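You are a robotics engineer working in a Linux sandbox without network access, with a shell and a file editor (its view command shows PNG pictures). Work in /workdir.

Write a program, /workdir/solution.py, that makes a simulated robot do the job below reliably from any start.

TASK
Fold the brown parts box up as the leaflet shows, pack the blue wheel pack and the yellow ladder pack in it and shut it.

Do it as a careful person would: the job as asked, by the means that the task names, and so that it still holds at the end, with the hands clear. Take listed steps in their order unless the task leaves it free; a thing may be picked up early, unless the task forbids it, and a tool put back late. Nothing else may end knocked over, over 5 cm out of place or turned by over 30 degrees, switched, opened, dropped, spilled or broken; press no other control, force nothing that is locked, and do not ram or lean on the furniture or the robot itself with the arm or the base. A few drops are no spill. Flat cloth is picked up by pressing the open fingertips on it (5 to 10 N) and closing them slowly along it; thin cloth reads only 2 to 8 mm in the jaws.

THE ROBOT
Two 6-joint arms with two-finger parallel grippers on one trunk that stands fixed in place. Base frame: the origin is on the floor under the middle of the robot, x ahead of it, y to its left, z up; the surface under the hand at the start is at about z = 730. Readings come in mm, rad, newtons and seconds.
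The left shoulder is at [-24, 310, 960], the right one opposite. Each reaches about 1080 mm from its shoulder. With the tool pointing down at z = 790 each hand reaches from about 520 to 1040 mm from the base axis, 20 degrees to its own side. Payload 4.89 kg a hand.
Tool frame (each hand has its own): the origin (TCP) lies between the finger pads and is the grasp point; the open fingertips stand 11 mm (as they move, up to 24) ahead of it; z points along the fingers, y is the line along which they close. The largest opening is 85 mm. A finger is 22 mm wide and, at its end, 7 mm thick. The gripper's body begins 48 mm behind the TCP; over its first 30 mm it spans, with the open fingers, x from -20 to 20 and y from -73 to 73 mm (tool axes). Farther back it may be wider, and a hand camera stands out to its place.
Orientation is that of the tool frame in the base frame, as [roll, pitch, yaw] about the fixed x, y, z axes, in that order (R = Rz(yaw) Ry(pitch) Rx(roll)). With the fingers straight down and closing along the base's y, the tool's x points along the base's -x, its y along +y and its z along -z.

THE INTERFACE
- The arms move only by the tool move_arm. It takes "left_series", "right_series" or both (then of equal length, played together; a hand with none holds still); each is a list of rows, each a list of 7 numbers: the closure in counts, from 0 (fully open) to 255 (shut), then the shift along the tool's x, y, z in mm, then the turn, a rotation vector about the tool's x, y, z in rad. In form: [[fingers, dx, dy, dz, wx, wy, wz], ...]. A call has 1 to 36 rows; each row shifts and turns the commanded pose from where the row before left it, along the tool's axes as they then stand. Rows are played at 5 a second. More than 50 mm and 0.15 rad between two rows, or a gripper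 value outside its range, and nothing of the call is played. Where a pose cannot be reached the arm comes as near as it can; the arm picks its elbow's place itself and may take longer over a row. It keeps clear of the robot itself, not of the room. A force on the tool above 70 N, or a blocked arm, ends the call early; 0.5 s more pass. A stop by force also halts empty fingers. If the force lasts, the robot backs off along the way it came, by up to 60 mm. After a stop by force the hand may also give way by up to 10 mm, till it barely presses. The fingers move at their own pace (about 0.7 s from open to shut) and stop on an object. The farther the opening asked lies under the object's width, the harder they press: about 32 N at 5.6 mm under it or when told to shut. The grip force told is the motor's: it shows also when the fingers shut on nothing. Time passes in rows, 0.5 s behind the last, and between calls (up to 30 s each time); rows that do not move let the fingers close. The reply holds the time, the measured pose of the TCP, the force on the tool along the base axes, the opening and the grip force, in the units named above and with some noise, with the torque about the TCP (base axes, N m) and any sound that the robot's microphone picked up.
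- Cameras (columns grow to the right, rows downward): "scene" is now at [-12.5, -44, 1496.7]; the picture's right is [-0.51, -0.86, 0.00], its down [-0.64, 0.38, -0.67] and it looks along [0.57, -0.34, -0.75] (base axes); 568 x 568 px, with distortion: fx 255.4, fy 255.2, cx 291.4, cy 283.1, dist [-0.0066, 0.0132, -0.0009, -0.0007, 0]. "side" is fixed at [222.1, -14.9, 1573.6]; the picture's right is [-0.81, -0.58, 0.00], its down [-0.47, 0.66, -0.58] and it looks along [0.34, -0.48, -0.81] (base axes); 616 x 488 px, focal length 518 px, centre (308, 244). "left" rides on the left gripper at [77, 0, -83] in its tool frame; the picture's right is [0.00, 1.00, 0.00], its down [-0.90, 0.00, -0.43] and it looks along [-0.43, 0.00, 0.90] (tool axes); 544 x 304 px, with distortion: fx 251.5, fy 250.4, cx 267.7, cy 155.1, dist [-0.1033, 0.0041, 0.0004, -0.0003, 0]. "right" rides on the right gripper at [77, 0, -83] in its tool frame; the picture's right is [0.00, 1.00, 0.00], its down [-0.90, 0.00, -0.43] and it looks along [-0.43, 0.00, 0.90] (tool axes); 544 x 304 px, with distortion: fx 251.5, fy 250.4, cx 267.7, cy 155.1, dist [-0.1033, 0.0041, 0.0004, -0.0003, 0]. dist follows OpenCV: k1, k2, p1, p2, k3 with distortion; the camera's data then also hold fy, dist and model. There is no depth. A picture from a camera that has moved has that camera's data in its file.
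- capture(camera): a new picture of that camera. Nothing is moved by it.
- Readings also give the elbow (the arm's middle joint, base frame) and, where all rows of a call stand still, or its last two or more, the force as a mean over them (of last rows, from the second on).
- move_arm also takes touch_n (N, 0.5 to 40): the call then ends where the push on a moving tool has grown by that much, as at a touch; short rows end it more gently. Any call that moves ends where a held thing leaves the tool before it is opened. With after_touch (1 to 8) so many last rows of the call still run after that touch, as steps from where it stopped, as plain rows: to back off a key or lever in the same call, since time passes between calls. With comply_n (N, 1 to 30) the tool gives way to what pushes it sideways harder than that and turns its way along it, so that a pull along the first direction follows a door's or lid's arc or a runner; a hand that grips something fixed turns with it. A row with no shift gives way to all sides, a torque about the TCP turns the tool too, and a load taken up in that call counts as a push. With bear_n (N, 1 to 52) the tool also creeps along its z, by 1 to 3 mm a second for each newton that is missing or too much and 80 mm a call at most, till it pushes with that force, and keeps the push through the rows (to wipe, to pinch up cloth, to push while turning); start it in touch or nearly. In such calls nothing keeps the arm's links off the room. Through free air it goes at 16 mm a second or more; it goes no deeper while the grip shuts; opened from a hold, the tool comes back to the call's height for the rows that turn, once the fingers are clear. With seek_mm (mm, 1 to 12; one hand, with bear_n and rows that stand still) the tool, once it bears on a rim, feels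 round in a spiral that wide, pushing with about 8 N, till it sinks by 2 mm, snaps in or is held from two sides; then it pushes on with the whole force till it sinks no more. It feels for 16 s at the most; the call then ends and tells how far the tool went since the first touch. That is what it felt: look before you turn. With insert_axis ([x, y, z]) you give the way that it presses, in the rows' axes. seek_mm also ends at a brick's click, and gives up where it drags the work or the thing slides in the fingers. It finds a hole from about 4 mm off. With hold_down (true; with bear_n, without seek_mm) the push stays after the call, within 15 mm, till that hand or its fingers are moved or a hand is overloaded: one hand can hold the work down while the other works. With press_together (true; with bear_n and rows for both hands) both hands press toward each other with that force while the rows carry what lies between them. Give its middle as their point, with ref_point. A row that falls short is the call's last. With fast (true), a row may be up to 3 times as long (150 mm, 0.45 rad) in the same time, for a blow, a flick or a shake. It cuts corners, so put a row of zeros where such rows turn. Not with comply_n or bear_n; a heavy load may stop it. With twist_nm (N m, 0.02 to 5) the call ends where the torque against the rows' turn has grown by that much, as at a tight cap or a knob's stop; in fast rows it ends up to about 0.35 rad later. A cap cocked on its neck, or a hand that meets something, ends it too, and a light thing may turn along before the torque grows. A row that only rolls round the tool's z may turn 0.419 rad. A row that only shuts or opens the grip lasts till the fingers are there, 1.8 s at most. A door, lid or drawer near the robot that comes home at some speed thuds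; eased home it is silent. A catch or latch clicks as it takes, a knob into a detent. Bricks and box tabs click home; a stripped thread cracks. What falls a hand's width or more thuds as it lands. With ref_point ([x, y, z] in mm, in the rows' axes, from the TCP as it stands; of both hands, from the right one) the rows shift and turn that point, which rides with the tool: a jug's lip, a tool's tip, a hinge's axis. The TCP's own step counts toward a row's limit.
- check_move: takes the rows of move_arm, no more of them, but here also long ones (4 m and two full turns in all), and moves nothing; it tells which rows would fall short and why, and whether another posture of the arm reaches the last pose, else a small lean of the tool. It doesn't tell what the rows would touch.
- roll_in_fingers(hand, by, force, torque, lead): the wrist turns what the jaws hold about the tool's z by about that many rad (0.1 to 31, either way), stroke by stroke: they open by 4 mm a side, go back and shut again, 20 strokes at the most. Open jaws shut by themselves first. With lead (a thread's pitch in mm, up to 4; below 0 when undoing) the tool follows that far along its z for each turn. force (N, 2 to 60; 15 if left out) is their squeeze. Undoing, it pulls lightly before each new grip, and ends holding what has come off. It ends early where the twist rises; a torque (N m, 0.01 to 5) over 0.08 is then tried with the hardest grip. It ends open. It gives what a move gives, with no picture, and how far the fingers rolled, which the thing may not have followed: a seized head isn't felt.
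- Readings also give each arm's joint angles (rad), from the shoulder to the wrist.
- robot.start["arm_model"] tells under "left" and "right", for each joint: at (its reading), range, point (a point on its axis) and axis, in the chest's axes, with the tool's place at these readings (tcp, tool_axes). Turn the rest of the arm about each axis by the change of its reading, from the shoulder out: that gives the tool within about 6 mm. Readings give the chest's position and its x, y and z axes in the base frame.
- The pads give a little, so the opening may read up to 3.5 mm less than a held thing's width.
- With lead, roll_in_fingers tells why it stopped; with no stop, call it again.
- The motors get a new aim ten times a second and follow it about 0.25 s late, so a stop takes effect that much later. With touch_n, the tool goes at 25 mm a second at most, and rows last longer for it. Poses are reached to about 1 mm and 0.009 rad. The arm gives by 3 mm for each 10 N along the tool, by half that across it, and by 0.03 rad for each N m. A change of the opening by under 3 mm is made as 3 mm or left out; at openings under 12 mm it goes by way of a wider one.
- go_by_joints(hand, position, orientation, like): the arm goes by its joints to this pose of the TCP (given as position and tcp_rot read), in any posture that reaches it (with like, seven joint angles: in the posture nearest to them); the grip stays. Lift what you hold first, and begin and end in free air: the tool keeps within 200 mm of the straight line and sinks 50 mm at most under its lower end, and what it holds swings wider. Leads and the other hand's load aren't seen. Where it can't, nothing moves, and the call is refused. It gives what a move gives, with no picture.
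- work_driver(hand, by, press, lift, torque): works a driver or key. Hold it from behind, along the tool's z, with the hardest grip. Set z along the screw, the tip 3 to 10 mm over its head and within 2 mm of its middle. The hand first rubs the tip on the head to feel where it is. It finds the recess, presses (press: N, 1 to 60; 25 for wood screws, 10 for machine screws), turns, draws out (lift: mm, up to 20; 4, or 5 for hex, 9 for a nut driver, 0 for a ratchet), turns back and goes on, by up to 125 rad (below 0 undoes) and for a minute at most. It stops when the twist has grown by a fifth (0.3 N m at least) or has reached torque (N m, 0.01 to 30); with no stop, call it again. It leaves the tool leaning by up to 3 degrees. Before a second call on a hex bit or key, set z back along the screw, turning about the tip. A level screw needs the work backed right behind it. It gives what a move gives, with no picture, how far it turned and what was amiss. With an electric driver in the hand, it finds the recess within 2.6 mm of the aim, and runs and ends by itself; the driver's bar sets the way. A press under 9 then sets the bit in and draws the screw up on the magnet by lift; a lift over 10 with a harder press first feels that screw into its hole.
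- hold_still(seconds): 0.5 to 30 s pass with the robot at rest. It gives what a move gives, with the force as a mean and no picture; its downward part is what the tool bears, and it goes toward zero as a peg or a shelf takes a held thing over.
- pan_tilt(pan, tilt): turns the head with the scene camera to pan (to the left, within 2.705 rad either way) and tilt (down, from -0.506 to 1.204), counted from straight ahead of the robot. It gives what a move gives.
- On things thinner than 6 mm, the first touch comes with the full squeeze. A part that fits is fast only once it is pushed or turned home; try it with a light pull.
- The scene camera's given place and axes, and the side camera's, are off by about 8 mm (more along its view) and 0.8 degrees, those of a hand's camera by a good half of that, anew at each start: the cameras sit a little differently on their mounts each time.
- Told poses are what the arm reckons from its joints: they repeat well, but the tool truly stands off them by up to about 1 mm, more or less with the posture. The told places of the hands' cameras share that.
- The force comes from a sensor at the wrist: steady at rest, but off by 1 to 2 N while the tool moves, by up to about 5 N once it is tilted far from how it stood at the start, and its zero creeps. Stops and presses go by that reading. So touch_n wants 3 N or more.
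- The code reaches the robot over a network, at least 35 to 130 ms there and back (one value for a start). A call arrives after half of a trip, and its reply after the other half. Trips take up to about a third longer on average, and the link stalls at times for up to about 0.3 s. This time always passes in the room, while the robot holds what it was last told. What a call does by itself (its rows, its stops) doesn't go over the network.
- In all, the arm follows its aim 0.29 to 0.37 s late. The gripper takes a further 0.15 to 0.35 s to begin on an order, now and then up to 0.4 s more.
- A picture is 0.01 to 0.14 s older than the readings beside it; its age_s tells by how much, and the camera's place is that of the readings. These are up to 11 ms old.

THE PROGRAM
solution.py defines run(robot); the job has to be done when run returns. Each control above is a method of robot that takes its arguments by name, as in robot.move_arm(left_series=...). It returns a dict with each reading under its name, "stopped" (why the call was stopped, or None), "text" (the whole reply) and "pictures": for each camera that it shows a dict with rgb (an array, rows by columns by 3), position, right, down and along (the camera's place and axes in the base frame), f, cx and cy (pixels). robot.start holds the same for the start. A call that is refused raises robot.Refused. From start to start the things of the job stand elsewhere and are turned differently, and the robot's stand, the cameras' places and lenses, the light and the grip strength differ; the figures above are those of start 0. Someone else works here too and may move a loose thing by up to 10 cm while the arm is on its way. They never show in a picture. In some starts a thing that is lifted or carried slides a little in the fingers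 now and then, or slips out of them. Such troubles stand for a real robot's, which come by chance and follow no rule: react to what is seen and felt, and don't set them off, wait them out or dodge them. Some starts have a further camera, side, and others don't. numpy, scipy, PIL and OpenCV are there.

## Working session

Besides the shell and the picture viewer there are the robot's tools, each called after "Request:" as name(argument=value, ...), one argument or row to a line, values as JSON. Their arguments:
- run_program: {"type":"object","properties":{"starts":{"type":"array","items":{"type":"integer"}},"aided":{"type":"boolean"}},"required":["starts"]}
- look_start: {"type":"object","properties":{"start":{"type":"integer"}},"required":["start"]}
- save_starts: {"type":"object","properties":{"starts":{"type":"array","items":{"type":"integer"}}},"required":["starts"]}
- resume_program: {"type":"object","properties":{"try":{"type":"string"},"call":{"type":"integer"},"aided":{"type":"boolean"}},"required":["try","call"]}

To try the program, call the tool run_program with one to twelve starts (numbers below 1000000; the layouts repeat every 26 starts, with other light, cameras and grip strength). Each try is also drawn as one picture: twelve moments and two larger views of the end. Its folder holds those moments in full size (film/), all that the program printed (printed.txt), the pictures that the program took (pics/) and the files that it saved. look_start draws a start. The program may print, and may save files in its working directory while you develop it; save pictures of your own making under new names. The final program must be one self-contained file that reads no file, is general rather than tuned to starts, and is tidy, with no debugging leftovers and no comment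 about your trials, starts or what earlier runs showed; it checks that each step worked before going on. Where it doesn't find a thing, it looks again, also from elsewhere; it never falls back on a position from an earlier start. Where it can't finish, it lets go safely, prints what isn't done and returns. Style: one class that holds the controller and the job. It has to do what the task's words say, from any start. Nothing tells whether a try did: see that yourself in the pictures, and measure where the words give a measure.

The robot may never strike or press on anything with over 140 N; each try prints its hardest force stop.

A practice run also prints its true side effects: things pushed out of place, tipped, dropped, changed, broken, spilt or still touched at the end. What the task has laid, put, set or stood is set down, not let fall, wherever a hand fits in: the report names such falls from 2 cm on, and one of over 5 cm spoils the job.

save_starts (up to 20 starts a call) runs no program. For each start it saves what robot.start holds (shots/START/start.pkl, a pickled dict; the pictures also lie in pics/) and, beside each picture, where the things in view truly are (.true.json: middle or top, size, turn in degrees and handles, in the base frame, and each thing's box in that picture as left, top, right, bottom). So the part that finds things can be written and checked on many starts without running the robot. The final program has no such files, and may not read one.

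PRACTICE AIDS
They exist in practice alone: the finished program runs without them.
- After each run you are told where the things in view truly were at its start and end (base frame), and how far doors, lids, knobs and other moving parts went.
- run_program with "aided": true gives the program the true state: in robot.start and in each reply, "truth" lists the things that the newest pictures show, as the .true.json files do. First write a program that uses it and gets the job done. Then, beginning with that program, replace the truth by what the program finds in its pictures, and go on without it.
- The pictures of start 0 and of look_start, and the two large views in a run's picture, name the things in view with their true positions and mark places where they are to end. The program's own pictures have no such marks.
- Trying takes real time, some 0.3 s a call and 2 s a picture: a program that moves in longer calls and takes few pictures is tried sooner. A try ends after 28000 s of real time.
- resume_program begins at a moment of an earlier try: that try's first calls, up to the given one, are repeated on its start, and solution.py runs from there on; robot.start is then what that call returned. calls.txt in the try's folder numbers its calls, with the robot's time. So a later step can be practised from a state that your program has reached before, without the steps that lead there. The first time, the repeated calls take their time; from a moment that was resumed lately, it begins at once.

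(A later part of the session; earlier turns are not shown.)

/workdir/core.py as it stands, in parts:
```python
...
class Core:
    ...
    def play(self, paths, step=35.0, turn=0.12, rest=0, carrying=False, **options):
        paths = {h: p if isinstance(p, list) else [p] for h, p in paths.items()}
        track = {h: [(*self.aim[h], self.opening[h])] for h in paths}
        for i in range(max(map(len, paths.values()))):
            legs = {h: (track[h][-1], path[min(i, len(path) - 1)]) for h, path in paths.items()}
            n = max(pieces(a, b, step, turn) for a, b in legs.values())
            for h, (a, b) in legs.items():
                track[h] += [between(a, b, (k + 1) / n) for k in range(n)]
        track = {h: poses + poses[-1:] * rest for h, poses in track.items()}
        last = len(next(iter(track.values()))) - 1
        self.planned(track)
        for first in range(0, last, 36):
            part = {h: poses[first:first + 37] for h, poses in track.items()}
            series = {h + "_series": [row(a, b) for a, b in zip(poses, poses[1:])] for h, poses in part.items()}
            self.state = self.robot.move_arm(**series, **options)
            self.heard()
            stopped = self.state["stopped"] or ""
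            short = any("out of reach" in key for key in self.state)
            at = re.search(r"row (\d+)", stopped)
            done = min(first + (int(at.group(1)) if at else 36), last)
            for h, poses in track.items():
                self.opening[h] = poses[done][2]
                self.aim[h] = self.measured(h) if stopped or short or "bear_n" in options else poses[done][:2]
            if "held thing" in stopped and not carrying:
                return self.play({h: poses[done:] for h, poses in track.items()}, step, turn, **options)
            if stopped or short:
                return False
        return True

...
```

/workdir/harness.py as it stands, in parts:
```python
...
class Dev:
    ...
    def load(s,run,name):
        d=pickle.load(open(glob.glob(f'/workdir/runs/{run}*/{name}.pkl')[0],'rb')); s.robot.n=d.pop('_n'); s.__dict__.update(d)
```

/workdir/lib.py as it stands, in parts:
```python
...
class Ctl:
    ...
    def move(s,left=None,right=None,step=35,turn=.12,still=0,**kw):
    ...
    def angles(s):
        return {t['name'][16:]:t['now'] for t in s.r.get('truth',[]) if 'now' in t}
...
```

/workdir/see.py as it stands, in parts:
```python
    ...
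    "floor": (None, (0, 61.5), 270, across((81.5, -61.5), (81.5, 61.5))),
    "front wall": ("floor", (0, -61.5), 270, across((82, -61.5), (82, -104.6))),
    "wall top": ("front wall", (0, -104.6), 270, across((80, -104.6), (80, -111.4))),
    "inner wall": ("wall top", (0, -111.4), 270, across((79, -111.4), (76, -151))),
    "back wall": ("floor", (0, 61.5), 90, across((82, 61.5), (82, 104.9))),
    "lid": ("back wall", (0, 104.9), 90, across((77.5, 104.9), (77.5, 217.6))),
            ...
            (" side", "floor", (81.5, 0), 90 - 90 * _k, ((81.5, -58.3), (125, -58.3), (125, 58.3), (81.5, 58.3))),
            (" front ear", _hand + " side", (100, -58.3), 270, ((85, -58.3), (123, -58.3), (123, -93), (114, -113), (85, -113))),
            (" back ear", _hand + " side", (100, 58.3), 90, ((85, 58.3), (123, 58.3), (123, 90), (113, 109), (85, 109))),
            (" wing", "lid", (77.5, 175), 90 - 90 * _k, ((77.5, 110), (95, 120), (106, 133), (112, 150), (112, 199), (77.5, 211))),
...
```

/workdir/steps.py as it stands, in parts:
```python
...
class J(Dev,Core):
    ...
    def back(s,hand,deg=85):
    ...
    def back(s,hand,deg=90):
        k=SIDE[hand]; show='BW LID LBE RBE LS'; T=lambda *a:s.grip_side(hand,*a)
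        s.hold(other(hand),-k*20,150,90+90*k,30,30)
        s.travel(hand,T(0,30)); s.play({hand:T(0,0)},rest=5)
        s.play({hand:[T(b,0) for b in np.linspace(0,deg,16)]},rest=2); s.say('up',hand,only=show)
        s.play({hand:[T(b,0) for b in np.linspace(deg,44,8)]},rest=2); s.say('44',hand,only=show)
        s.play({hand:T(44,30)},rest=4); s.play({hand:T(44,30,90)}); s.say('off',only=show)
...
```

View /workdir/m.png

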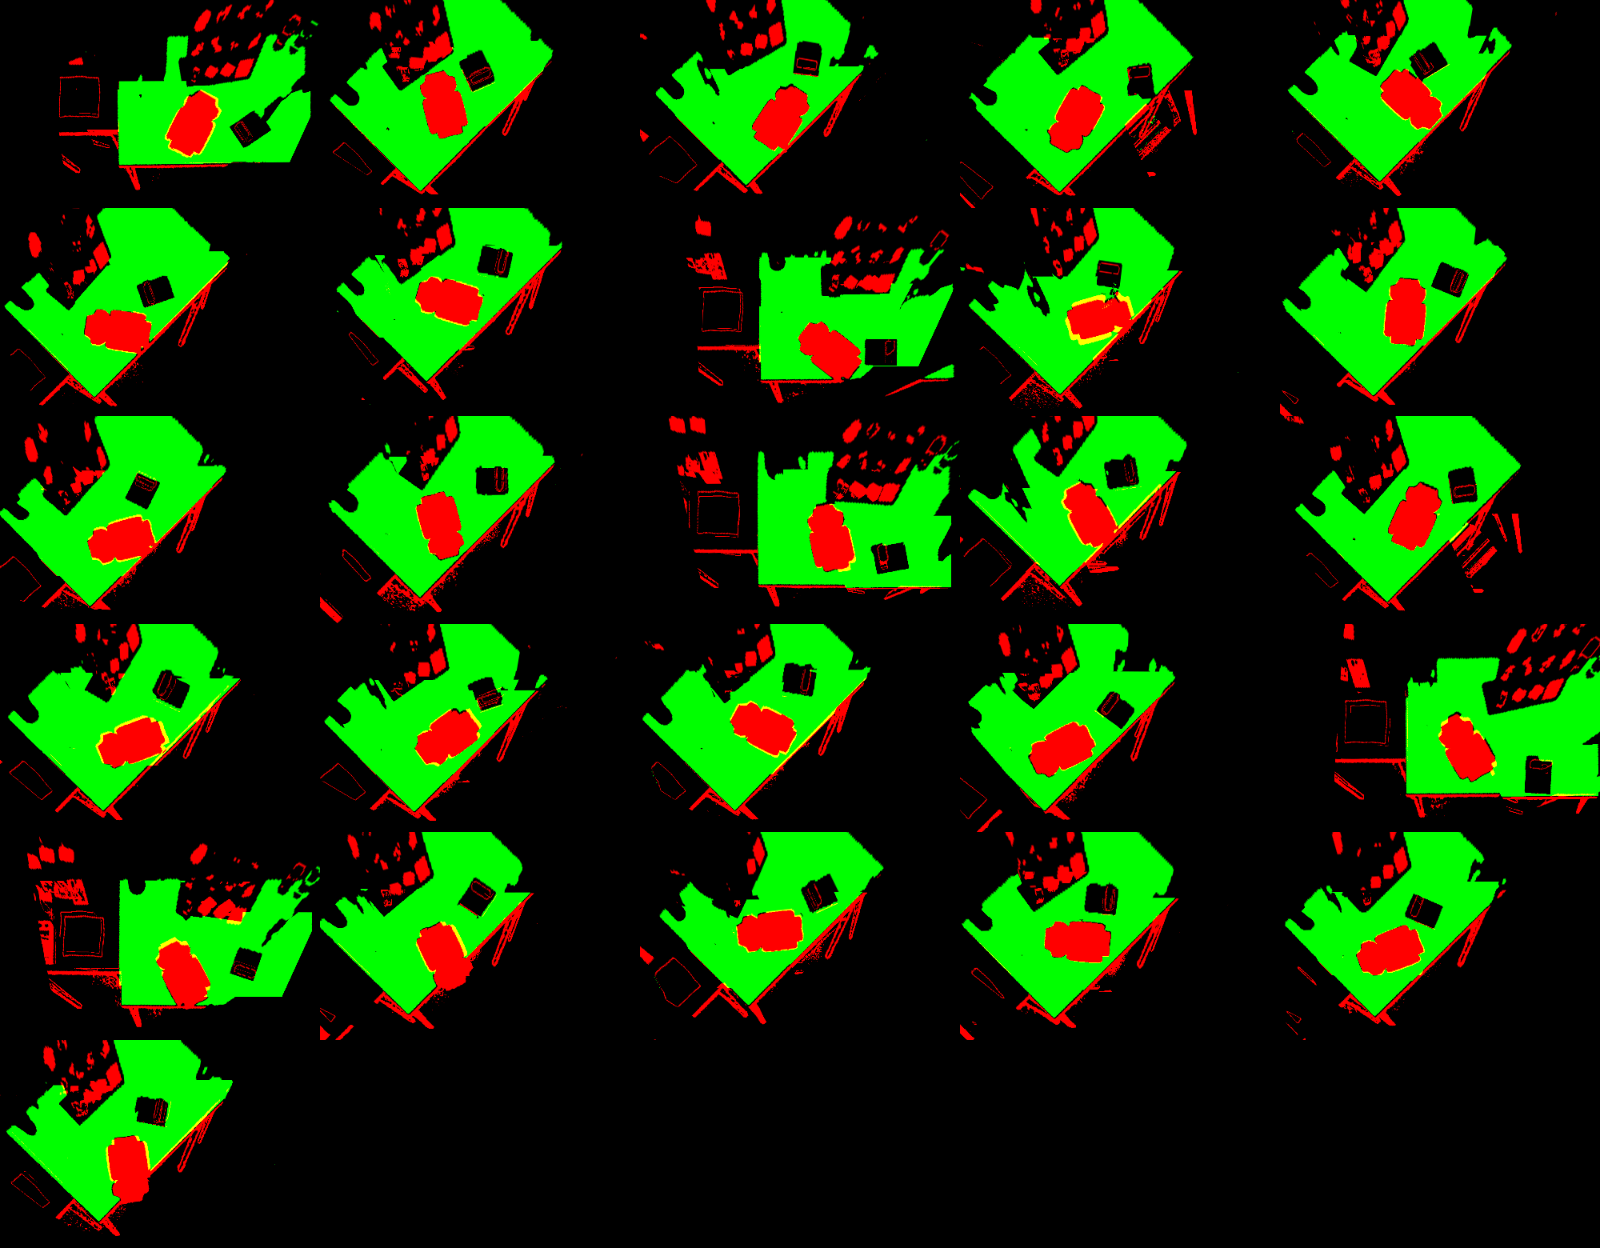

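```bash
cd /workdir && ls runs/023*; for r in 023 024 025 027 029 032; do echo "== $r"; cat runs/${r}*/*.py 2>/dev/null | tail -n +3 | head -20; done; for r in 023 024 025 029 032; do echo "== $r"; cut -c1-190 runs/${r}*/printed.txt | tail -32; done
```

```text
calls.txt
ears.pkl
film
film.png
front.pkl
level.pkl
pics
pitched.pkl
printed.txt
sides.pkl
solution.py
== 023
def run(robot):
    j=J(robot); j.load('012','placed'); j.snap('side','scene')
    j.side('left'); j.park('left'); j.park('right'); j.true_frame()
    j.side('right'); j.snap('side','scene'); j.park('right'); j.park('left'); j.true_frame(); j.save('sides')
    j.hold('left',-25,35,120,30); j.ear('right',-1); j.park('right'); j.park('left'); j.true_frame()
    j.hold('right',25,35,60,30); j.ear('left',-1);j.park('left'); j.park('right');j.snap('side','scene'); j.say('end'); j.true_frame(); j.save('ears')
    j.pitch('left',-1,51,90); j.true_frame(); j.save('pitched')
    j.roll('right'); j.tuck('right'); j.park('right'); j.park('left'); j.snap('side','scene'); j.say('end'); j.true_frame(); j.save('front')
== 024
def run(robot):
    j=J(robot); j.load('023','level'); j.snap('side','scene','right')
    j.tuck('right'); j.park('right'); j.park('left'); j.snap('side','scene'); j.say('end'); j.true_frame(); j.save('front')
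== 025
def run(robot):
    j=J(robot); j.load('024','front'); j.snap('side','scene')
    j.hold('left',-30,-53,240,30,25,z=50); j.ear('right',1); j.both()
    j.hold('right',30,-53,300,30,25,z=50); j.ear('left',1); j.both(); j.say('ears'); j.save('backears')
    j.hold('left',-20,165,180,30,40); j.flap('right',(77.5,175),0,34.5); j.both()
    j.hold('right',20,165,0,30,40); j.flap('left',(-77.5,175),180,34.5); j.both()
    j.hold('right',5,118,285,30,40); j.flap('left',(0,217.6),90,35.4); j.both(); j.say('flaps'); j.save('flaps')
    j.pitch('left',1,60,90); j.both(); j.say('pitched'); j.save('raised')
== 027
def run(robot):
    j=J(robot); j.load('025','backears'); j.snap('side','scene')
    j.back('left'); j.snap('side'); j.save('back')
    j.flap('left',(-77.5,175),180,34.5,0)
    j.hold('left',-20,150,180,30,40); j.flap('right',(77.5,175),0,34.5,0)
    j.hold('right',20,150,0,30,40); j.flap('left',(-30,217.6),90,35.4,2); j.save('flaps')
    j.right_up('left'); j.both(); j.say('righted'); j.save('righted')
    j.shut('left'); j.both(); j.say('end')
== 029
def run(robot):
    j=J(robot); j.load('027','back'); j.snap('side','scene')
    j.flap('left',(-77.5,175),180,34.5,0)
    j.hold('left',-20,150,180,30,40); j.flap('right',(77.5,175),0,34.5,0)
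    j.hold('right',20,150,0,30,40); j.save('wings'); j.lip('left',115)
    j.right_up('left'); j.both(); j.say('righted'); j.save('righted')
    j.shut('left'); j.both(); j.say('end')
== 032
def run(robot):
    j=J(robot); j.load('029','righted'); j.snap('side','scene')
    j.shut('left'); j.finish('left'); j.both(); j.say('end'); robot.hold_still(seconds=20); j.both(); j.say('later')
== 023
131 max r:[ 50.5 -39.2   4.7] F[ 0.2 -1.   0. ] w0 LS=91 RS=87 LFE=-40 RFE=146 LBE=-40 RBE=-39 box[0 1 1] 0 t0
162 max l:[-50.1 -38.1   5.5] F[ 1.6 -0.9 -0.1] w0 LS=87 RS=84 LFE=144 RFE=76 LBE=-40 RBE=-39 box[-1  1  1] 0 t0
173 end LS=87 RS=84 LFE=75 RFE=76 LBE=-40 RBE=-39 box[-1  1  1] 0 t0
== checkpoint ears call 69
194 off LS=90 RS=82 LFE=82 RFE=75 LBE=-40 RBE=-39 FW=20 box[0 1 2] 0 t0
== checkpoint pitched call 80
211 70 r:[  0.3 -93.8  77.6] F[-0.1 -0.9 -1.5] w0 LS=82 RS=82 LFE=84 RFE=84 FW=66 WT=7 IW=6 box[0 0 1] 0 t0
215 (85, 5, 5, 30) r:[ -0.  -68.9  82.2] F[ 0.5 -0.9 -0.7] w0 LS=82 RS=82 LFE=88 RFE=88 FW=82 WT=7 IW=6 box[0 1 1] 0 t0
217 (92, 15, 12, 30) r:[ -0.4 -49.   77.9] F[-0.4 -2.4  0.7] w0 LS=82 RS=82 LFE=96 RFE=96 FW=91 WT=13 IW=11 box[0 1 1] 0 t0
219 (92, 35, 12, 25) r:[ -0.3 -37.6  71.2] F[-0.8 -2.7  1.6] w0 LS=82 RS=81 LFE=102 RFE=102 FW=92 WT=31 IW=13 box[0 1 1] 0 t0
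221 (92, 55, 12, 15) r:[ -0.  -29.8  61.2] F[-0.7 -1.5  3.2] w0 LS=82 RS=82 LFE=101 RFE=100 FW=92 WT=51 IW=13 box[0 1 1] 0 t0
223 (92, 70, 12, 10) r:[  0.  -27.1  54.1] F[ 1.1 -3.4  6.2] w0 LS=82 RS=82 LFE=100 RFE=100 FW=92 WT=55 IW=24 box[0 1 1] 0 t0
224 (90, 85, 12, 0) r:[ -0.1 -26.2  47.9] F[ 0.6 -0.9  8. ] w0 LS=83 RS=83 LFE=100 RFE=100 FW=91 WT=57 IW=34 box[0 1 1] 0 t0
== checkpoint level call 91
  ? gap 6 low 40 at 224.4 tuck run
226 free r:[  0.  -26.4  46.8] F[ 1.2 -1.8  7.6] w0 LS=84 RS=84 LFE=99 RFE=99 FW=91 WT=58 IW=35 box[0 1 1] 0 t0
  ? gap -5 low 36 at 235.7 tuck run
238 backed r:[ -0.2 -25.7  45.8] F[ 0.6 -0.4  4.6] w0 l:[ -0.  -68.9  26.2] F[ 2.1 -1.1  0.7] w0 LS=85 RS=85 LFE=99 RFE=99 FW=91 WT=62 IW=33 box[1 2 1] 0 t0
  ? gap -5 low 79 at 238.2 tuck run
240 (88, 87, 25, -10) r:[ -0.  -27.5  40.3] F[0.1 1.3 5. ] w0 l:[ -0.3 -69.   26.4] F[ 1.7 -1.7  0.9] w0 LS=87 RS=87 LFE=96 RFE=96 FW=91 WT=72 IW=34 box[1 2 1] 0 t0
  ? gap 8 low 62 at 240.0 tuck run
242 (89, 88, 45, -20) r:[  0.  -30.7  31.1] F[1.2 0.3 5.5] w0 l:[ -0.2 -68.9  26.4] F[ 1.7 -1.6  1. ] w0 LS=89 RS=89 LFE=94 RFE=94 FW=91 WT=91 IW=34 box[1 2 1] 0 t0
244 (90, 89, 60, -28) r:[  0.  -34.1  26.7] F[0.6 1.5 6.9] w0 l:[ -0.2 -69.2  26.4] F[ 2.1 -2.7  0.9] w0 LS=90 RS=90 LFE=91 RFE=91 FW=90 WT=98 IW=38 box[1 2 1] 0 t0
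245 (90, 89, 75, -30) r:[  0.2 -38.   24.1] F[0.9 4.3 5. ] w0 l:[ -0.3 -69.9  26.4] F[ 2.  -4.9  0.8] w0 LS=90 RS=90 LFE=90 RFE=90 FW=90 WT=98 IW=49 box[0 1 1] 0 t0
  ? gap 7 low 44 at 245.0 tuck run
247 (90, 90, 90, -30) r:[  0.4 -42.3  22.3] F[0.8 8.3 3.3] w0 l:[ -0.6 -71.1  26.1] F[ 2.2 -8.   1.1] w0 LS=90 RS=90 LFE=90 RFE=90 FW=90 WT=98 IW=58 box[0 0 1] 0 t0
  ? gap -3 low 36 at 246.6 tuck run
249 home r:[  1.1 -43.7  22.5] F[ 0.3 23.9 -0.6] w0 l:[  0.5 -71.8  26.3] F[  1.9 -25.6   4.4] w0 LS=90 RS=90 LFE=90 RFE=90 FW=88 WT=97 IW=61 box[1 0 1] 0 t0
  ? gap -3 low 36 at 248.7 tuck run
252 rel LS=90 RS=90 LFE=89 RFE=89 FW=87 WT=89 IW=46 box[ 0 -2  1] 0 t0
260 end LS=90 RS=90 LFE=87 RFE=87 LBE=-40 RBE=-39 FW=52 WT=56 IW=32 box[ 0 10  2] 0 t0
== checkpoint front call 108
== 024
  ? gap -3 low 81 at 224.4 tuck run
227 out r:[  0.4 -17.5  42.2] F[-0.1 -2.7  6.5] w0 LS=84 RS=84 LFE=98 RFE=98 FW=91 WT=55 IW=45 box[0 1 1] 0 t0
  ? gap -3 low 40 at 226.8 tuck run
  ? gap 2 low 42 at 228.9 travel tuck
241 backed r:[  0.2 -16.6  40.6] F[0.3 0.9 2.3] w0 l:[  1.  -68.6  33. ] F[ 2.2 -2.6  1.2] w0 LS=84 RS=84 LFE=94 RFE=94 FW=90 WT=61 IW=43 box[-1  2  1] 1 t0
243 (91, 88, 45, -20) r:[ -0.4 -24.   24.4] F[2.1 0.3 4.2] w0 l:[  0.9 -67.8  33.1] F[ 1.5 -1.8  1.1] w0 LS=88 RS=88 LFE=94 RFE=94 FW=91 WT=82 IW=48 box[-1  2  1] 1 t0
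245 (91, 89, 60, -28) r:[ -0.  -30.4  17.7] F[1.7 1.1 3.7] w0 l:[  1.  -68.2  33.1] F[ 2.  -2.8  1.2] w0 LS=90 RS=90 LFE=90 RFE=90 FW=90 WT=97 IW=48 box[-1  2  1] 1 t0
247 (91, 86, 72, -30) r:[  0.1 -34.   15.4] F[1.5 2.6 2.8] w0 l:[  1.  -68.3  33.1] F[ 2.  -3.7  1.2] w0 LS=90 RS=90 LFE=90 RFE=90 FW=90 WT=98 IW=54 box[-1  2  1] 1 t0
248 (91, 84, 85, -30) r:[  0.4 -37.7  14.3] F[0.2 7.1 3. ] w0 l:[  1.4 -69.9  33.3] F[ 2.7 -7.5  0.9] w0 LS=90 RS=90 LFE=90 RFE=90 FW=90 WT=98 IW=58 box[-1  0  1] 1 t0
250 (91, 84, 95, -30) r:[  0.1 -40.1  14.4] F[ 1.2 13.   2.2] w0 l:[  0.8 -71.9  33.6] F[  1.9 -13.3   1.3] w0 LS=90 RS=90 LFE=90 RFE=90 FW=91 WT=97 IW=58 box[-2 -2  2] 1 t0
  ? gap 8 low 31 at 249.7 tuck run
251 home r:[  0.8 -40.8  14.6] F[-0.9 21.3  2.8] w0 l:[  1.5 -72.4  33.6] F[  2.8 -21.7   1.9] w0 LS=90 RS=90 LFE=90 RFE=90 FW=91 WT=96 IW=59 box[-1 -3  2] 1 t0
  ? gap 2 low 31 at 251.4 tuck run
253 home r:[  0.6 -43.7  15.6] F[-0.2 23.3  3.3] w0 l:[  1.2 -69.8  33.4] F[  2.3 -26.2   1.9] w0 LS=90 RS=90 LFE=90 RFE=90 FW=91 WT=72 IW=98 box[-1  0  2] 1 t0
  ? gap -3 low 31 at 253.2 tuck run
255 home r:[  0.8 -45.   15.3] F[ 1.1 25.2  1.3] w0 l:[  1.3 -67.4  33.7] F[  2.  -26.5   3.2] w0 LS=90 RS=90 LFE=90 RFE=90 FW=91 WT=72 IW=108 box[0 2 2] 1 t0
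  ? gap -3 low 31 at 254.9 tuck run
259 rel LS=90 RS=90 LFE=90 RFE=90 FW=90 WT=78 IW=101 box[-1  1  2] 0 t0
266 end LS=90 RS=90 LFE=90 RFE=90 LBE=-40 RBE=-39 FW=90 WT=78 IW=101 box[-1  1  2] 0 t0
== checkpoint front call 114
== 025
333 140 r:[ 77.  174.8  29.9] F[ 2.6  1.  11.2] w0 RW=102 box[0 1 2] 0 t0
  ! 335.6  ['right hand out of reach, approached as far as the arm can: row 8 (row 8: joint 3 at its end (1 is at the shoulder); short by 4.0 mm and 0.0 rad)']
336 10 r:[ 69.3 173.    8.3] F[4.  1.6 5.4] w0 RW=151 box[0 1 2] 0 t0
  ! 336.8  ['right hand out of reach, approached as far as the arm can: row 2 (row 2: joint 3 at its end (1 is at the shoulder); short by 3.0 mm and 0.017 rad)']
337 7 r:[ 68.3 172.7   7.2] F[4.1 1.7 5.3] w0 RW=156 box[0 1 2] 0 t0
  ! 337.9  ['right hand out of reach, approached as far as the arm can: row 2 (row 2: joint 3 at its end (1 is at the shoulder); short by 3.0 mm and 0.017 rad)']
338 5 r:[ 67.8 172.5   6.1] F[2.4 1.9 5.5] w0 RW=162 box[0 1 2] 0 t0
  ! 339.1  ['right hand out of reach, approached as far as the arm can: row 2 (row 2: joint 3 at its end (1 is at the shoulder); short by 4.0 mm and 0.017 rad)']
339 3 r:[ 67.2 172.4   4.4] F[2.  2.6 5.9] w0 RW=169 box[0 1 2] 0 t0
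  ! 340.2  ['right hand out of reach, approached as far as the arm can: row 2 (row 2: joint 3 at its end (1 is at the shoulder); short by 7.0 mm and 0.017 rad)']
340 rel RW=158 box[0 1 2] 0 t0
  ! 345.5  ['right hand out of reach, approached as far as the arm can: row 2 (row 2: joint 3 at its end (1 is at the shoulder); short by 21.0 mm and 0.0 rad)']
  ! 346.9  ['right hand out of reach, approached as far as the arm can: row 2 (row 2: joint 3 at its end (1 is at the shoulder); short by 18.0 mm and 0.0 rad)']
edge -1.0 0.0
366 140 l:[-66.1 176.1  16. ] F[ 1.5 -0.4  0.7] w0 RW=158 box[15  2  2] -2 t0
368 10 l:[-66.9 176.3  10. ] F[ 1.5 -0.8  1. ] w0 RW=158 box[15  2  2] -2 t0
369 7 l:[-66.9 176.4   6.8] F[ 1.6 -0.1  0.6] w0 RW=158 box[15  2  2] -2 t0
370 5 l:[-66.9 175.7   4.7] F[ 1.6 -0.2  0.7] w0 RW=158 box[15  2  2] -2 t0
372 3 l:[-67.  176.2   3.1] F[1.5 0.  1.4] w0 RW=158 box[15  2  2] -2 t0
374 rel RW=158 box[15  2  2] -2 t0
edge -1.1 0.0
403 140 l:[  0.7 204.7  18.4] F[1.4 0.5 4.9] w0 FL=139 RW=93 box[0 1 2] 0 t0
405 10 l:[  0.9 205.6  13. ] F[ 1.8 -0.5  5.2] w0 FL=149 RW=93 box[0 1 2] 0 t0
406 7 l:[  1.3 205.4   9.5] F[ 1.  -0.3  4.9] w0 FL=158 RW=93 box[0 1 2] 0 t0
408 5 l:[  1.1 205.2   7.7] F[ 2.1 -1.7  5.7] w0 FL=164 RW=93 box[0 1 2] 0 t0
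409 3 l:[  0.9 205.1   5.2] F[ 0.6 -2.   5.5] w0 FL=170 RW=93 box[0 1 2] 0 t0
411 rel FL=95 RW=93 box[0 1 2] 0 t0
418 flaps LS=90 RS=90 LFE=90 RFE=90 LBE=76 RBE=78 FW=89 WT=81 IW=98 RW=93 box[0 0 2] 0 t0
== checkpoint flaps call 184
439 off LS=90 RS=88 LFE=90 RFE=90 LBE=78 RBE=78 FW=89 WT=81 IW=98 BW=15 box[2 2 1] 0 t0
443 pitched LS=90 RS=88 LFE=90 RFE=90 LBE=78 RBE=78 FW=89 WT=81 IW=98 RW=93 box[0 0 1] 0 t0
== checkpoint raised call 199
== 029
357 rel BW=30 LW=88 box[-1 13 35] -1 t32
edge -0.4 -0.3
383 low r:[ 66.1 171.5   4.5] F[-0.8  0.9  7.2] w0 BW=30 LW=88 RW=170 box[-1 14 35] -1 t32
387 rel BW=30 LW=88 RW=89 box[-1 14 35] -1 t32
== checkpoint wings call 169
edge 3.3 0.1
407 max FL=108 box[-1 14 35] 0 t32
410 rel FL=51 box[-1 14 35] 0 t32
  ? gap 253 low 2 at 423.4 right_up run
427 level l:[-80.9  12.4  10.8] F[ 1.9  5.8 20.4] w3 LS=90 LBE=84 RBE=82 BW=30 LID=2 box[1 0 2] 0 t0
  ? gap 265 low 2 at 426.9 right_up run
  ? gap 254 low 2 at 431.1 right_up run
432 off LS=90 LBE=84 RBE=82 BW=30 LID=2 box[1 0 1] 0 t0
436 righted LS=90 RS=88 LBE=84 RBE=82 FW=89 WT=80 IW=99 BW=30 LID=2 LW=88 RW=89 box[0 0 1] 0 t0
== checkpoint righted call 186
445 held r:[ 15.1 -49.9  53.6] F[ 3.1 -0.2 20.2] w0 LS=90 RS=89 BW=28 LID=2 FL=55 LW=88 RW=89 box[0 0 1] 0 t0
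457 (90, 0) l:[-12.1  72.2 130.8] F[1.4 1.2 0.8] w0 LS=90 RS=90 BW=81 LID=13 FL=56 LW=88 RW=89 box[ 0 -1  2] 0 t0
462 (90, 50, 60) l:[-11.6  23.5  89.3] F[2.5 1.3 3.3] w0 LS=90 RS=90 BW=91 LID=46 FL=55 LW=88 RW=89 box[ 0 -1  1] 0 t0
463 (90, 60, 45) l:[-11.8  30.3  72.9] F[1.7 0.8 3. ] w0 LS=90 RS=90 BW=91 LID=55 FL=55 LW=88 RW=89 box[ 0 -1  1] 0 t0
== checkpoint half call 194
466 free l:[-11.8  31.1  72.4] F[1.9 1.1 1.8] w0 LS=90 RS=90 BW=90 LID=46 FL=55 LW=88 RW=89 box[  0 -10   1] 1 t0
472 in l:[-12.   29.8  71.7] F[2.2 3.7 5. ] w0 r:[ 20.6 -53.8  56.9] F[ 0.  -1.8 -0.2] w0 LS=90 RS=90 BW=90 LID=45 FL=67 LW=88 RW=89 box[  0 -12   1] 1 t0
475 70 l:[-11.7  28.7  69.3] F[ 0.3  4.  13. ] w0 r:[ 20.7 -56.2  47.5] F[ 1.4 -1.1  1.8] w0 LS=90 RS=90 BW=90 LID=49 FL=71 LW=88 RW=89 box[  1 -13   1] 2 t0
477 75 l:[-11.8  29.   68.5] F[ 2.8  5.5 19.6] w0 r:[ 20.5 -54.9  43.7] F[ 2.1  7.  11.5] w0 LS=90 RS=90 BW=88 LID=52 FL=74 LW=88 RW=89 box[  0 -14   1] 1 t0
479 81 l:[-11.5  28.5  66.1] F[ 1.3  4.6 22. ] w0 r:[ 20.  -59.2  39.5] F[-0.5  4.7  5. ] w0 LS=90 RS=90 BW=79 LID=64 FL=69 LW=88 RW=89 box[  1 -19   1] 1 t0
482 away LS=90 RS=90 BW=75 LID=45 FL=56 LW=88 RW=89 box[  3 -55   1] 4 t0
== checkpoint ajar call 204
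483 (90, 90, 50) l:[-11.5  19.4  50.3] F[1.7 1.1 0.8] w0 LS=90 RS=90 BW=77 LID=46 FL=56 LW=88 RW=89 box[  4 -56   1] 5 t0
486 (90, 93, 70) l:[-11.5  -1.   46.9] F[1.7 0.9 0.7] w0 LS=90 RS=90 BW=74 LID=44 FL=56 LW=88 RW=89 box[  9 -83   1] 15 t0
489 (90, 95, 95) l:[-11.5 -26.3  42. ] F[2.  0.6 0.3] w0 LS=90 RS=90 BW=70 LID=42 FL=56 LW=88 RW=89 box[  18 -114    1] 25 t0
494 rel LS=90 RS=90 BW=69 LID=42 FL=56 LW=88 RW=89 box[  18 -114    1] 25 t0
500 end LS=90 RS=90 LBE=86 RBE=86 FW=89 WT=94 IW=85 BW=49 LID=31 FL=56 LW=88 RW=89 box[0 0 1] 0 t0
== 032
right_still pressing with: 25
right_moment: [0.09, -0.27, 0.13]
right_width: 0.0
right_grasp_force: 19.1
right_joint angles: [0.775, 0.848, 0.0, 1.785, 3.381, 1.923, 0.361]
right_elbow: [283.2, -191.9, 1240.8]
right joints allow a turn about the tool's z of: [2.618, -3.316]
chest position: [-0.3, -0.0, 960.1]
chest axes: [[1.0, 0.0, 0.0005], [0.0, 1.0, 0.0002], [-0.0005, -0.0002, 1.0]]
head pan, tilt: [0.182, 0.717]
462 50 l:[ 0.6 19.1 87.9] F[1.8 0.2 2.6] w0 LS=90 RS=89 BW=91 LID=47 FL=55 LW=88 RW=89 box[0 0 1] 0 t0
463 lift r:[  0.  -53.   53.7] F[0.6 1.1 0.2] w0 LS=90 RS=89 BW=91 LID=48 FL=55 LW=88 RW=89 box[0 0 1] 0 t0
467 backed l:[ 0.4 19.5 87.4] F[1.7 1.3 1.2] w0 r:[  0.1 -70.2  36.9] F[ 2.3 -5.3 11.3] w0 LS=90 RS=89 BW=91 LID=47 FL=55 LW=88 RW=89 box[ 0 -1  1] 0 t0
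469 70 l:[-0.  21.2 64. ] F[ 2.2 -0.8  3.7] w0 r:[ -0.  -70.1  36.8] F[ 2.4 -4.4 12. ] w0 LS=90 RS=89 BW=91 LID=67 FL=55 LW=88 RW=89 box[ 0 -1  1] 0 t0
== checkpoint half call 197
473 open l:[ 0.5 47.3 58.4] F[ 1.7 -0.5  2.4] w58 LS=90 RS=89 BW=90 LID=69 FL=55 LW=88 RW=89 box[ 0 -1  1] 0 t0
476 caged l:[-0.2 40.1 49.2] F[1.5 0.3 1.5] w58 LS=90 RS=89 BW=91 LID=66 FL=55 LW=88 RW=89 box[ 0 -1  1] 0 t0
480 free l:[-0.1 40.2 49. ] F[ 1.1 -0.3  1.5] w58 LS=90 RS=89 BW=90 LID=67 FL=55 LW=88 RW=89 box[ 0 -1  1] 0 t0
483 in (55, 70, 85) l:[-0.  40.5 48.8] F[1.4 1.4 0.3] w58 r:[  0.4 -64.7  57.7] F[-0.  -1.7  0. ] w0 LS=90 RS=89 BW=89 LID=70 FL=82 LW=88 RW=89 box[0 2 1] 0 t0
485 in (95, 105) l:[-0.1 40.6 49. ] F[1.3 2.3 0.4] w58 r:[  0.  -57.5  55. ] F[-0.1 -2.7  0.1] w0 LS=90 RS=89 BW=88 LID=71 FL=98 LW=88 RW=89 box[0 2 1] 0 t0
486 in (112,) l:[-0.  40.9 49.1] F[1.4 2.8 0.3] w58 r:[  0.1 -54.5  54.7] F[-0.1 -3.1 -0.6] w0 LS=90 RS=89 BW=88 LID=71 FL=104 LW=88 RW=89 box[0 2 1] 0 t0
489 76 l:[ 0.1 39.4 45.8] F[1.4 3.3 5.6] w58 r:[  0.4 -57.   48.3] F[ 0.4 -2.8 -0.6] w0 LS=90 RS=89 BW=89 LID=76 FL=103 LW=88 RW=89 box[-1  1  1] 0 t0
491 82 l:[ 0.2 38.9 40.6] F[1.2 1.9 4.7] w58 r:[  0.7 -59.3  49.1] F[ 0.8 -0.6 -0.7] w0 LS=90 RS=89 BW=87 LID=84 FL=93 LW=88 RW=89 box[0 1 1] 0 t0
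493 away LS=90 RS=89 BW=86 LID=86 FL=91 LW=88 RW=89 box[ 0 -1  1] 0 t0
== checkpoint ajar call 208
495 90 l:[ 0.  37.8 35.6] F[1.8 0.1 3.6] w58 LS=90 RS=89 BW=87 LID=90 FL=89 LW=88 RW=89 box[ 0 -1  1] 0 t0
496 94 l:[-0.1 37.6 31.4] F[ 1.3 -0.6  4.3] w58 LS=90 RS=89 BW=87 LID=94 FL=85 LW=88 RW=89 box[ 0 -1  1] 0 t0
498 98 l:[ 0.2 38.  28.9] F[ 0.5 -1.5  6.4] w58 LS=90 RS=90 BW=87 LID=96 FL=83 LW=88 RW=89 box[0 0 1] 0 t0
501 up LS=90 RS=90 BW=87 LID=96 FL=83 LW=88 RW=89 box[0 0 1] 0 t0
505 rel LS=90 RS=90 BW=87 LID=96 FL=83 LW=88 RW=89 box[0 0 1] 0 t0
512 end LS=90 RS=90 LBE=89 RBE=90 FW=89 WT=80 IW=99 BW=87 LID=96 FL=83 LW=88 RW=89 box[0 0 1] 0 t0
535 later LS=90 RS=90 LBE=89 RBE=90 FW=89 WT=80 IW=99 BW=87 LID=96 FL=83 LW=88 RW=89 box[0 0 1] 0 t0
```

```bash
cd /workdir && grep -h "stopped\|  !" runs/0[12]*/printed.txt | cut -c1-170 | sed 's/[0-9.]\+/N/g' | sort | uniq -c | sort -rn | head -20; head -5 runs/034*/calls.txt; python3 -c "
import pickle;st=pickle.load(open('shots/3/start.pkl','rb'));print(st.keys());print({k:v for k,v in st['pictures']['side'].items() if k!='rgb'})"
```

```text
     29   ! N  ['stops so far: N, the hardest at N N']
      8   ! N  ['right hand out of reach, approached as far as the arm can: row N (row N: joint N at its end (N is at the shoulder); short by N mm and N rad)']
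      6   ! N stopped in row N (left hand): the held thing left the tool; the commanded pose is now the measured one []
      3   ! N stopped in row N (right hand): the held thing left the tool; the commanded pose is now the measured one []
      2   ! N stopped in row N (right hand): the force on the tool passed its limit at N N (the readings are from after th []
      1   ! N stopped in row N (right hand): the held thing left the tool; the commanded pose is now the measured one ['stops so far: N, the hardest at N N']
      1   ! N stopped in row N (right hand): the force on the tool changed by as much as was asked; the commanded pose now l ['stops so far: N, the hardest at N N']
      1   ! N stopped in row N (right hand): the force on the tool changed by as much as was asked; the commanded pose now  ['stops so far: N, the hardest at N N']
      1   ! N stopped in row N (left hand): the force on the tool passed its limit at N N (the readings are from after the []
      1   ! N stopped in row N (left hand): the force on the tool passed its limit at N N (the readings are from after the ['stops so far: N, the hardest at N N']
      1   ! N stopped in row N (left hand): the force on the tool changed by as much as was asked; the commanded pose now li ['stops so far: N, the hardest at N N']
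      1   ! N  ['left hand out of reach, approached as far as the arm can: row N (row N: joint N at its end (N is at the shoulder); short by N mm and N rad)', 'stops s
      1   ! N  ['left hand out of reach, approached as far as the arm can: row N (row N: joint N at its end (N is at the shoulder); short by N mm and N rad)', 'stops 
      1   ! N  ['heard: click, click']
1 3.5 s move_arm
2 5.7 s move_arm
3 7.4 s move_arm
4 9.1 s move_arm
5 10.8 s move_arm
dict_keys(['stopped', 'text', 't', 'left_position', 'left_tcp_rot', 'left_force', 'left_moment', 'left_width', 'left_grasp_force', 'left_joint angles', 'left_elbow', 'right_position', 'right_tcp_rot', 'right_force', 'right_moment', 'right_width', 'right_grasp_force', 'right_joint angles', 'right_elbow', 'chest position', 'chest axes', 'head pan, tilt', 'pictures', 'arm_model'])
{'position': array([-268.7,   49.5, 1960. ]), 'right': array([-0.252 , -0.9677,  0.    ]), 'down': array([-0.7393,  0.1925, -0.6452]), 'along': array([ 0.6244, -0.1626, -0.764 ]), 'f': 652.1, 'cx': 308.0, 'cy': 244.0, 'age_s': 0.032}
```

```bash
cd /workdir && cat > job.py <<'E'
"""Folds the brown parts box up, packs the blue and the yellow pack in it and shuts it.

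Lengths are in mm, angles in degrees. A pose is (TCP position, tool axes, opening).
The box's frame has its origin under the middle of its floor, y toward the lid and x to the right.
The box is known as a dict of x, y, z, yaw and the angle by which each panel is folded up.
"""
import re

import cv2
import numpy as np
from scipy.optimize import least_squares
from scipy.spatial.transform import Rotation

HANDS = ("left", "right")
SIDE = {"left": -1, "right": 1}
OTHER = {"left": "right", "right": "left"}
ARM_BASE = {"left": np.array([60.0, 420.0, 960.0]), "right": np.array([60.0, -420.0, 960.0])}
HAND_CAMERA = np.array([77.0, 0.0, -83.0])
X, Y, Z = np.eye(3)
TABLE_Z = 730.0
CARD = 3.0
PACKS = {"blue": (100.0, 46.0, 17.0), "yellow": (120.0, 34.0, 17.0)}
CELL = 5.0
GRID = np.stack(np.meshgrid(np.arange(100, 1400, CELL), np.arange(-1100, 900, CELL)), -1)


# ---------------------------------------------------------------- geometry

def vec(*values):
    return np.array(values, float)


def unit(v):
    return v / np.linalg.norm(v)


def rot(axis, angle):
    return Rotation.from_rotvec(np.radians(angle) * np.asarray(axis, float)).as_matrix()


def heading(angle):
    return vec(np.cos(np.radians(angle)), np.sin(np.radians(angle)), 0)


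def rising(angle):
    """The direction that rises by this angle from the box's y axis."""
    return np.roll(heading(angle), 1)


def bearing(v):
    return np.degrees(np.arctan2(v[1], v[0]))


def wrap(angle):
    return (angle + 180) % 360 - 180


def place_of(thing):
    return vec(thing["x"], thing["y"], thing["z"])


def mirrored(*half):
    return [*half, *[(-x, y) for x, y in half]]


def prism(outline, height):
    return np.array([(x, y, z) for z in (0, height) for x, y in outline], float)


def blank_panels():
    """For each panel: the panel it hangs on, a point of its crease, where it points to, its corners."""
    panels = {
        "floor": (None, (0, 61.5), 270, mirrored((81.5, -61.5), (81.5, 61.5))),
        "front wall": ("floor", (0, -61.5), 270, mirrored((82, -61.5), (82, -104.6))),
        "wall top": ("front wall", (0, -104.6), 270, mirrored((80, -104.6), (80, -111.4))),
        "inner wall": ("wall top", (0, -111.4), 270, mirrored((79, -111.4), (76, -151))),
        "back wall": ("floor", (0, 61.5), 90, mirrored((82, 61.5), (82, 104.9))),
        "lid": ("back wall", (0, 104.9), 90, mirrored((77.5, 104.9), (77.5, 217.6))),
        "flap": ("lid", (0, 217.6), 90, mirrored((71, 217.6), (60, 253))),
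    }
    for hand, k in SIDE.items():
        for name, parent, (x, y), out, outline in (
                ("side", "floor", (81.5, 0), 90 - 90 * k,
                 ((81.5, -58.3), (125, -58.3), (125, 58.3), (81.5, 58.3))),
                ("front ear", f"{hand} side", (100, -58.3), 270,
                 ((85, -58.3), (123, -58.3), (123, -93), (114, -113), (85, -113))),
                ("back ear", f"{hand} side", (100, 58.3), 90,
                 ((85, 58.3), (123, 58.3), (123, 90), (113, 109), (85, 109))),
                ("wing", "lid", (77.5, 175), 90 - 90 * k,
                 ((77.5, 110), (95, 120), (106, 133), (112, 150), (112, 199), (77.5, 211)))):
            panels[f"{hand} {name}"] = parent, (k * x, y), out, [(k * u, v) for u, v in outline]
    return {name: (parent, vec(*crease, CARD / 2), heading(out - 90), prism(outline, CARD))
            for name, (parent, crease, out, outline) in panels.items()}


PANELS = blank_panels()


def box_shape(box):
    """The corners of every panel. The angles of floor and back wall both count from the table."""
    frames, solids = {None: (rot(Z, box["yaw"]), place_of(box))}, []
    for name, (parent, crease, axis, corners) in PANELS.items():
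        turn = rot(axis, box.get(name, 0) + (box.get("floor", 0) if name == "back wall" else 0))
        r, p = frames[parent]
        r, p = frames[name] = r @ turn, p + r @ (crease - turn @ crease)
        solids.append(p + corners @ r.T)
    return solids


def pack_axes(pack):
    return rot(Z, pack["yaw"]) @ rot(Y, pack["pitch"])


def pack_shape(pack):
    length, width, height = PACKS[pack["colour"]]
    corners = prism(mirrored((length / 2, width / 2), (length / 2, -width / 2)), height) - Z * height / 2
    return [place_of(pack) + corners @ pack_axes(pack).T]


# ---------------------------------------------------------------- poses

def tip_depth(opening):
    """How far the fingertips stand ahead of the TCP."""
    return 11 + 0.92 * (np.sqrt(57.15 ** 2 - (opening / 2 - 4.9) ** 2) - 43.04)


def tool_axes(camera, lean=0.0, toward=0.0):
    """Fingers down with the hand's camera on one heading, then the hand leant toward another."""
    return rot(heading(toward + 90), lean) @ rot(Z, camera) @ np.diag([1.0, -1.0, -1.0])


def tip_pose(point, axes, opening=0.0, at=(0.0, 0.0)):
    """The pose that puts the fingertips, or the spot `at` on their end face, on a point."""
    return point - axes @ vec(*at, tip_depth(opening)), axes, opening


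def view_pose(point, camera, lean, distance, opening=0.0):
    """The pose from which the hand's camera has a point well clear of the fingers."""
    axes = tool_axes(camera, lean, camera)
    return point + distance * rot(heading(camera + 90), lean + 15) @ Z - axes @ HAND_CAMERA, axes, opening


def raised(pose, by, opening=None):
    return pose[0] + by * Z, pose[1], pose[2] if opening is None else opening


def spin(r0, r1):
    return Rotation.from_matrix(r0.T @ r1).as_rotvec()


def between(a, b, t):
    return a[0] + t * (b[0] - a[0]), a[1] @ Rotation.from_rotvec(t * spin(a[1], b[1])).as_matrix(), b[2]


def row(a, b):
    closure = 255.0 if b[2] <= 0 else float(np.clip((85.2 - b[2]) / 0.3365, 0, 255))
    return [closure, *map(float, a[1].T @ (b[0] - a[0])), *map(float, spin(a[1], b[1]))]


def wrist(hand, position, along):
    """The axis of the wrist's middle joint, and how far the arm is stretched for it."""
    centre = position - 242 * along - ARM_BASE[hand]
    sideways = heading(bearing(centre) + 90 - SIDE[hand] * np.degrees(np.arcsin(min(1, 134 / np.hypot(*centre[:2])))))
    axis = unit(np.cross(along, sideways))
    link = centre - 100 * axis
    return axis, np.linalg.norm(link - sideways * (link @ sideways))


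def wrist_roll(hand, pose):
    axis = wrist(hand, pose[0], pose[1][:, 2])[0]
    return bearing((-axis @ pose[1][:, 0], axis @ pose[1][:, 1]))


def spare_reach(hand, pose):
    return 808 - wrist(hand, pose[0], pose[1][:, 2])[1]


def reachable(hand, pose):
    return spare_reach(hand, pose) > 0 and abs(wrist_roll(hand, pose)) < 165


# ---------------------------------------------------------------- pictures

def grown(mask, size):
    return cv2.dilate(mask.astype(np.uint8), np.ones((size, size), np.uint8)) > 0


def shrunk(mask, size):
    return ~grown(~mask, size)


def largest(mask):
    count, labels, stats, _ = cv2.connectedComponentsWithStats(mask.astype(np.uint8))
    return labels == 1 + stats[1:, cv2.CC_STAT_AREA].argmax() if count > 1 else mask


def drawn(hulls, size):
    mask = np.zeros(size, np.uint8)
    for hull in hulls:
        cv2.fillConvexPoly(mask, np.round(np.clip(hull, -3000, 3000) * 16).astype(np.int32), 1, shift=4)
    return mask > 0


def filled(mask):
    return drawn([cv2.convexHull(cv2.findNonZero(mask.astype(np.uint8)))[:, 0]] if mask.any() else [], mask.shape)


def read_picture(picture):
    """Undistorts a picture and sorts its pixels by their tint against the green table's."""
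    lens = np.array([[picture["f"], 0, picture["cx"]], [0, picture.get("fy", picture["f"]), picture["cy"]], [0, 0, 1]])
    rgb = cv2.undistort(np.asarray(picture["rgb"], np.float32), lens, np.array(picture.get("dist", np.zeros(5)), float))
    logs = np.log(cv2.GaussianBlur(rgb, (0, 0), 0.8) + 4)
    red, yellow, lit = logs[..., 0] - logs[..., 1], logs[..., 1] - logs[..., 2], logs.max(2) > np.log(34)
    green = lit & (yellow - red > 0.25) & (red < -0.04) & (yellow > 0.05)
    cast = (np.median(red[green]), np.median(yellow[green])) if green.mean() > 0.02 else (-0.16, 0.24)
    red, yellow = red - cast[0], yellow - cast[1]
    return {"lens": lens, "position": np.array(picture["position"], float),
            "axes": np.array([picture["right"], picture["down"], picture["along"]], float).T,
            "lit": lit, "reddish": red > 0.205,
            "table": lit & (abs(red) < 0.12) & (abs(yellow) < 0.13),
            "card": lit & (abs(red - 0.41) < 0.13) & (abs(yellow - 0.14) < 0.14),
            "blue": lit & (yellow < -0.35) & (red < 0.14),
            "yellow": lit & (yellow > 0.42) & (red > 0.22)}


def remounted(view, mount):
    """The view with its camera shifted (mm) and turned (degrees) along the camera's own axes."""
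    return {**view, "position": view["position"] + view["axes"] @ mount[:3], "axes": view["axes"] @ rot(mount[3:], 1)}


def project(view, points):
    seen = (points - view["position"]) @ view["axes"]
    seen[..., 2] = np.maximum(seen[..., 2], 5)
    return ((seen / seen[..., 2:]) @ view["lens"].T)[..., :2]


def outlines(view, solids):
    pixels = np.split(project(view, np.vstack(solids)), np.cumsum([len(s) for s in solids])[:-1])
    return [p[cv2.convexHull(p.astype(np.float32), returnPoints=False)[:, 0]] for p in pixels]


def outside(points, hulls):
    """The signed distance of points from the union of convex outlines."""
    distances = []
    for hull in hulls:
        edge = np.roll(hull, -1, 0) - hull
        normal = edge[:, ::-1] * (1, -1) / np.maximum(np.hypot(*edge.T), 1e-9)[:, None]
        distances.append((points @ normal.T - (hull * normal).sum(1)).max(1))
    return np.min(distances, 0)


def border(mask, valid):
    points = []
    for dy, dx in ((0, 1), (1, 0)):
        v, u = np.nonzero((mask[dy:, dx:] != mask[:len(mask) - dy, :mask.shape[1] - dx]) & valid[dy:, dx:])
        points.append(np.c_[u + dx / 2, v + dy / 2])
    return np.vstack(points)


def evidence(view, thing, solids):
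    """Each pixel's vote for or against the thing, and the points at which its outline shows."""
    if "colour" not in thing:
        valid = grown(shrunk(view["card"], 3), 9) & grown(shrunk(view["table"], 3), 9) & shrunk(view["lit"], 3)
        return view["card"].astype(np.float32) - view["table"], border(view["reddish"], valid)
    near = grown(drawn(outlines(view, solids), view["lit"].shape), 61)
    coloured = grown(shrunk(view[thing["colour"]], 3), 3) & near
    coloured &= largest(grown(coloured, 13))
    whole = filled(coloured)
    return whole.astype(np.float32) - (view["lit"] & ~whole), border(whole, grown(coloured, 5))


def fit(shape, thing, views, steps, scan=()):
    """Moves a model onto what the views show: first by overlap, then by its outline.

    `steps` names the free figures, each with its scale; those in `scan` are tried at all angles.
    Gives the thing with `seen`, the count of outline points that it explains, and `clash`,
    the share of it that the pictures contradict.
    """
    clues, expected = [evidence(view, thing, shape(thing)) for view in views], thing

    def hulls(trial):
        solids = shape(trial)
        return [outlines(view, solids) for view in views]

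    def covered(trial):
        return np.concatenate([votes[drawn(h, votes.shape)] for (votes, _), h in zip(clues, hulls(trial))])

    def overlap(trial):
        return covered(trial).sum() - sum(abs(trial[key] - expected[key]) / step for key, step in steps.items())

    def moved(change):
        return {**thing, **{key: thing[key] + step * c for (key, step), c in zip(steps.items(), change)}}

    def misfit(change):
        return np.concatenate([outside(points, h) for points, h in zip(edges, hulls(moved(change)))] + [0.5 * change])

    for size in (8, 4, 2, 1, 0.5):
        for key in scan if size in (2, 1) else ():
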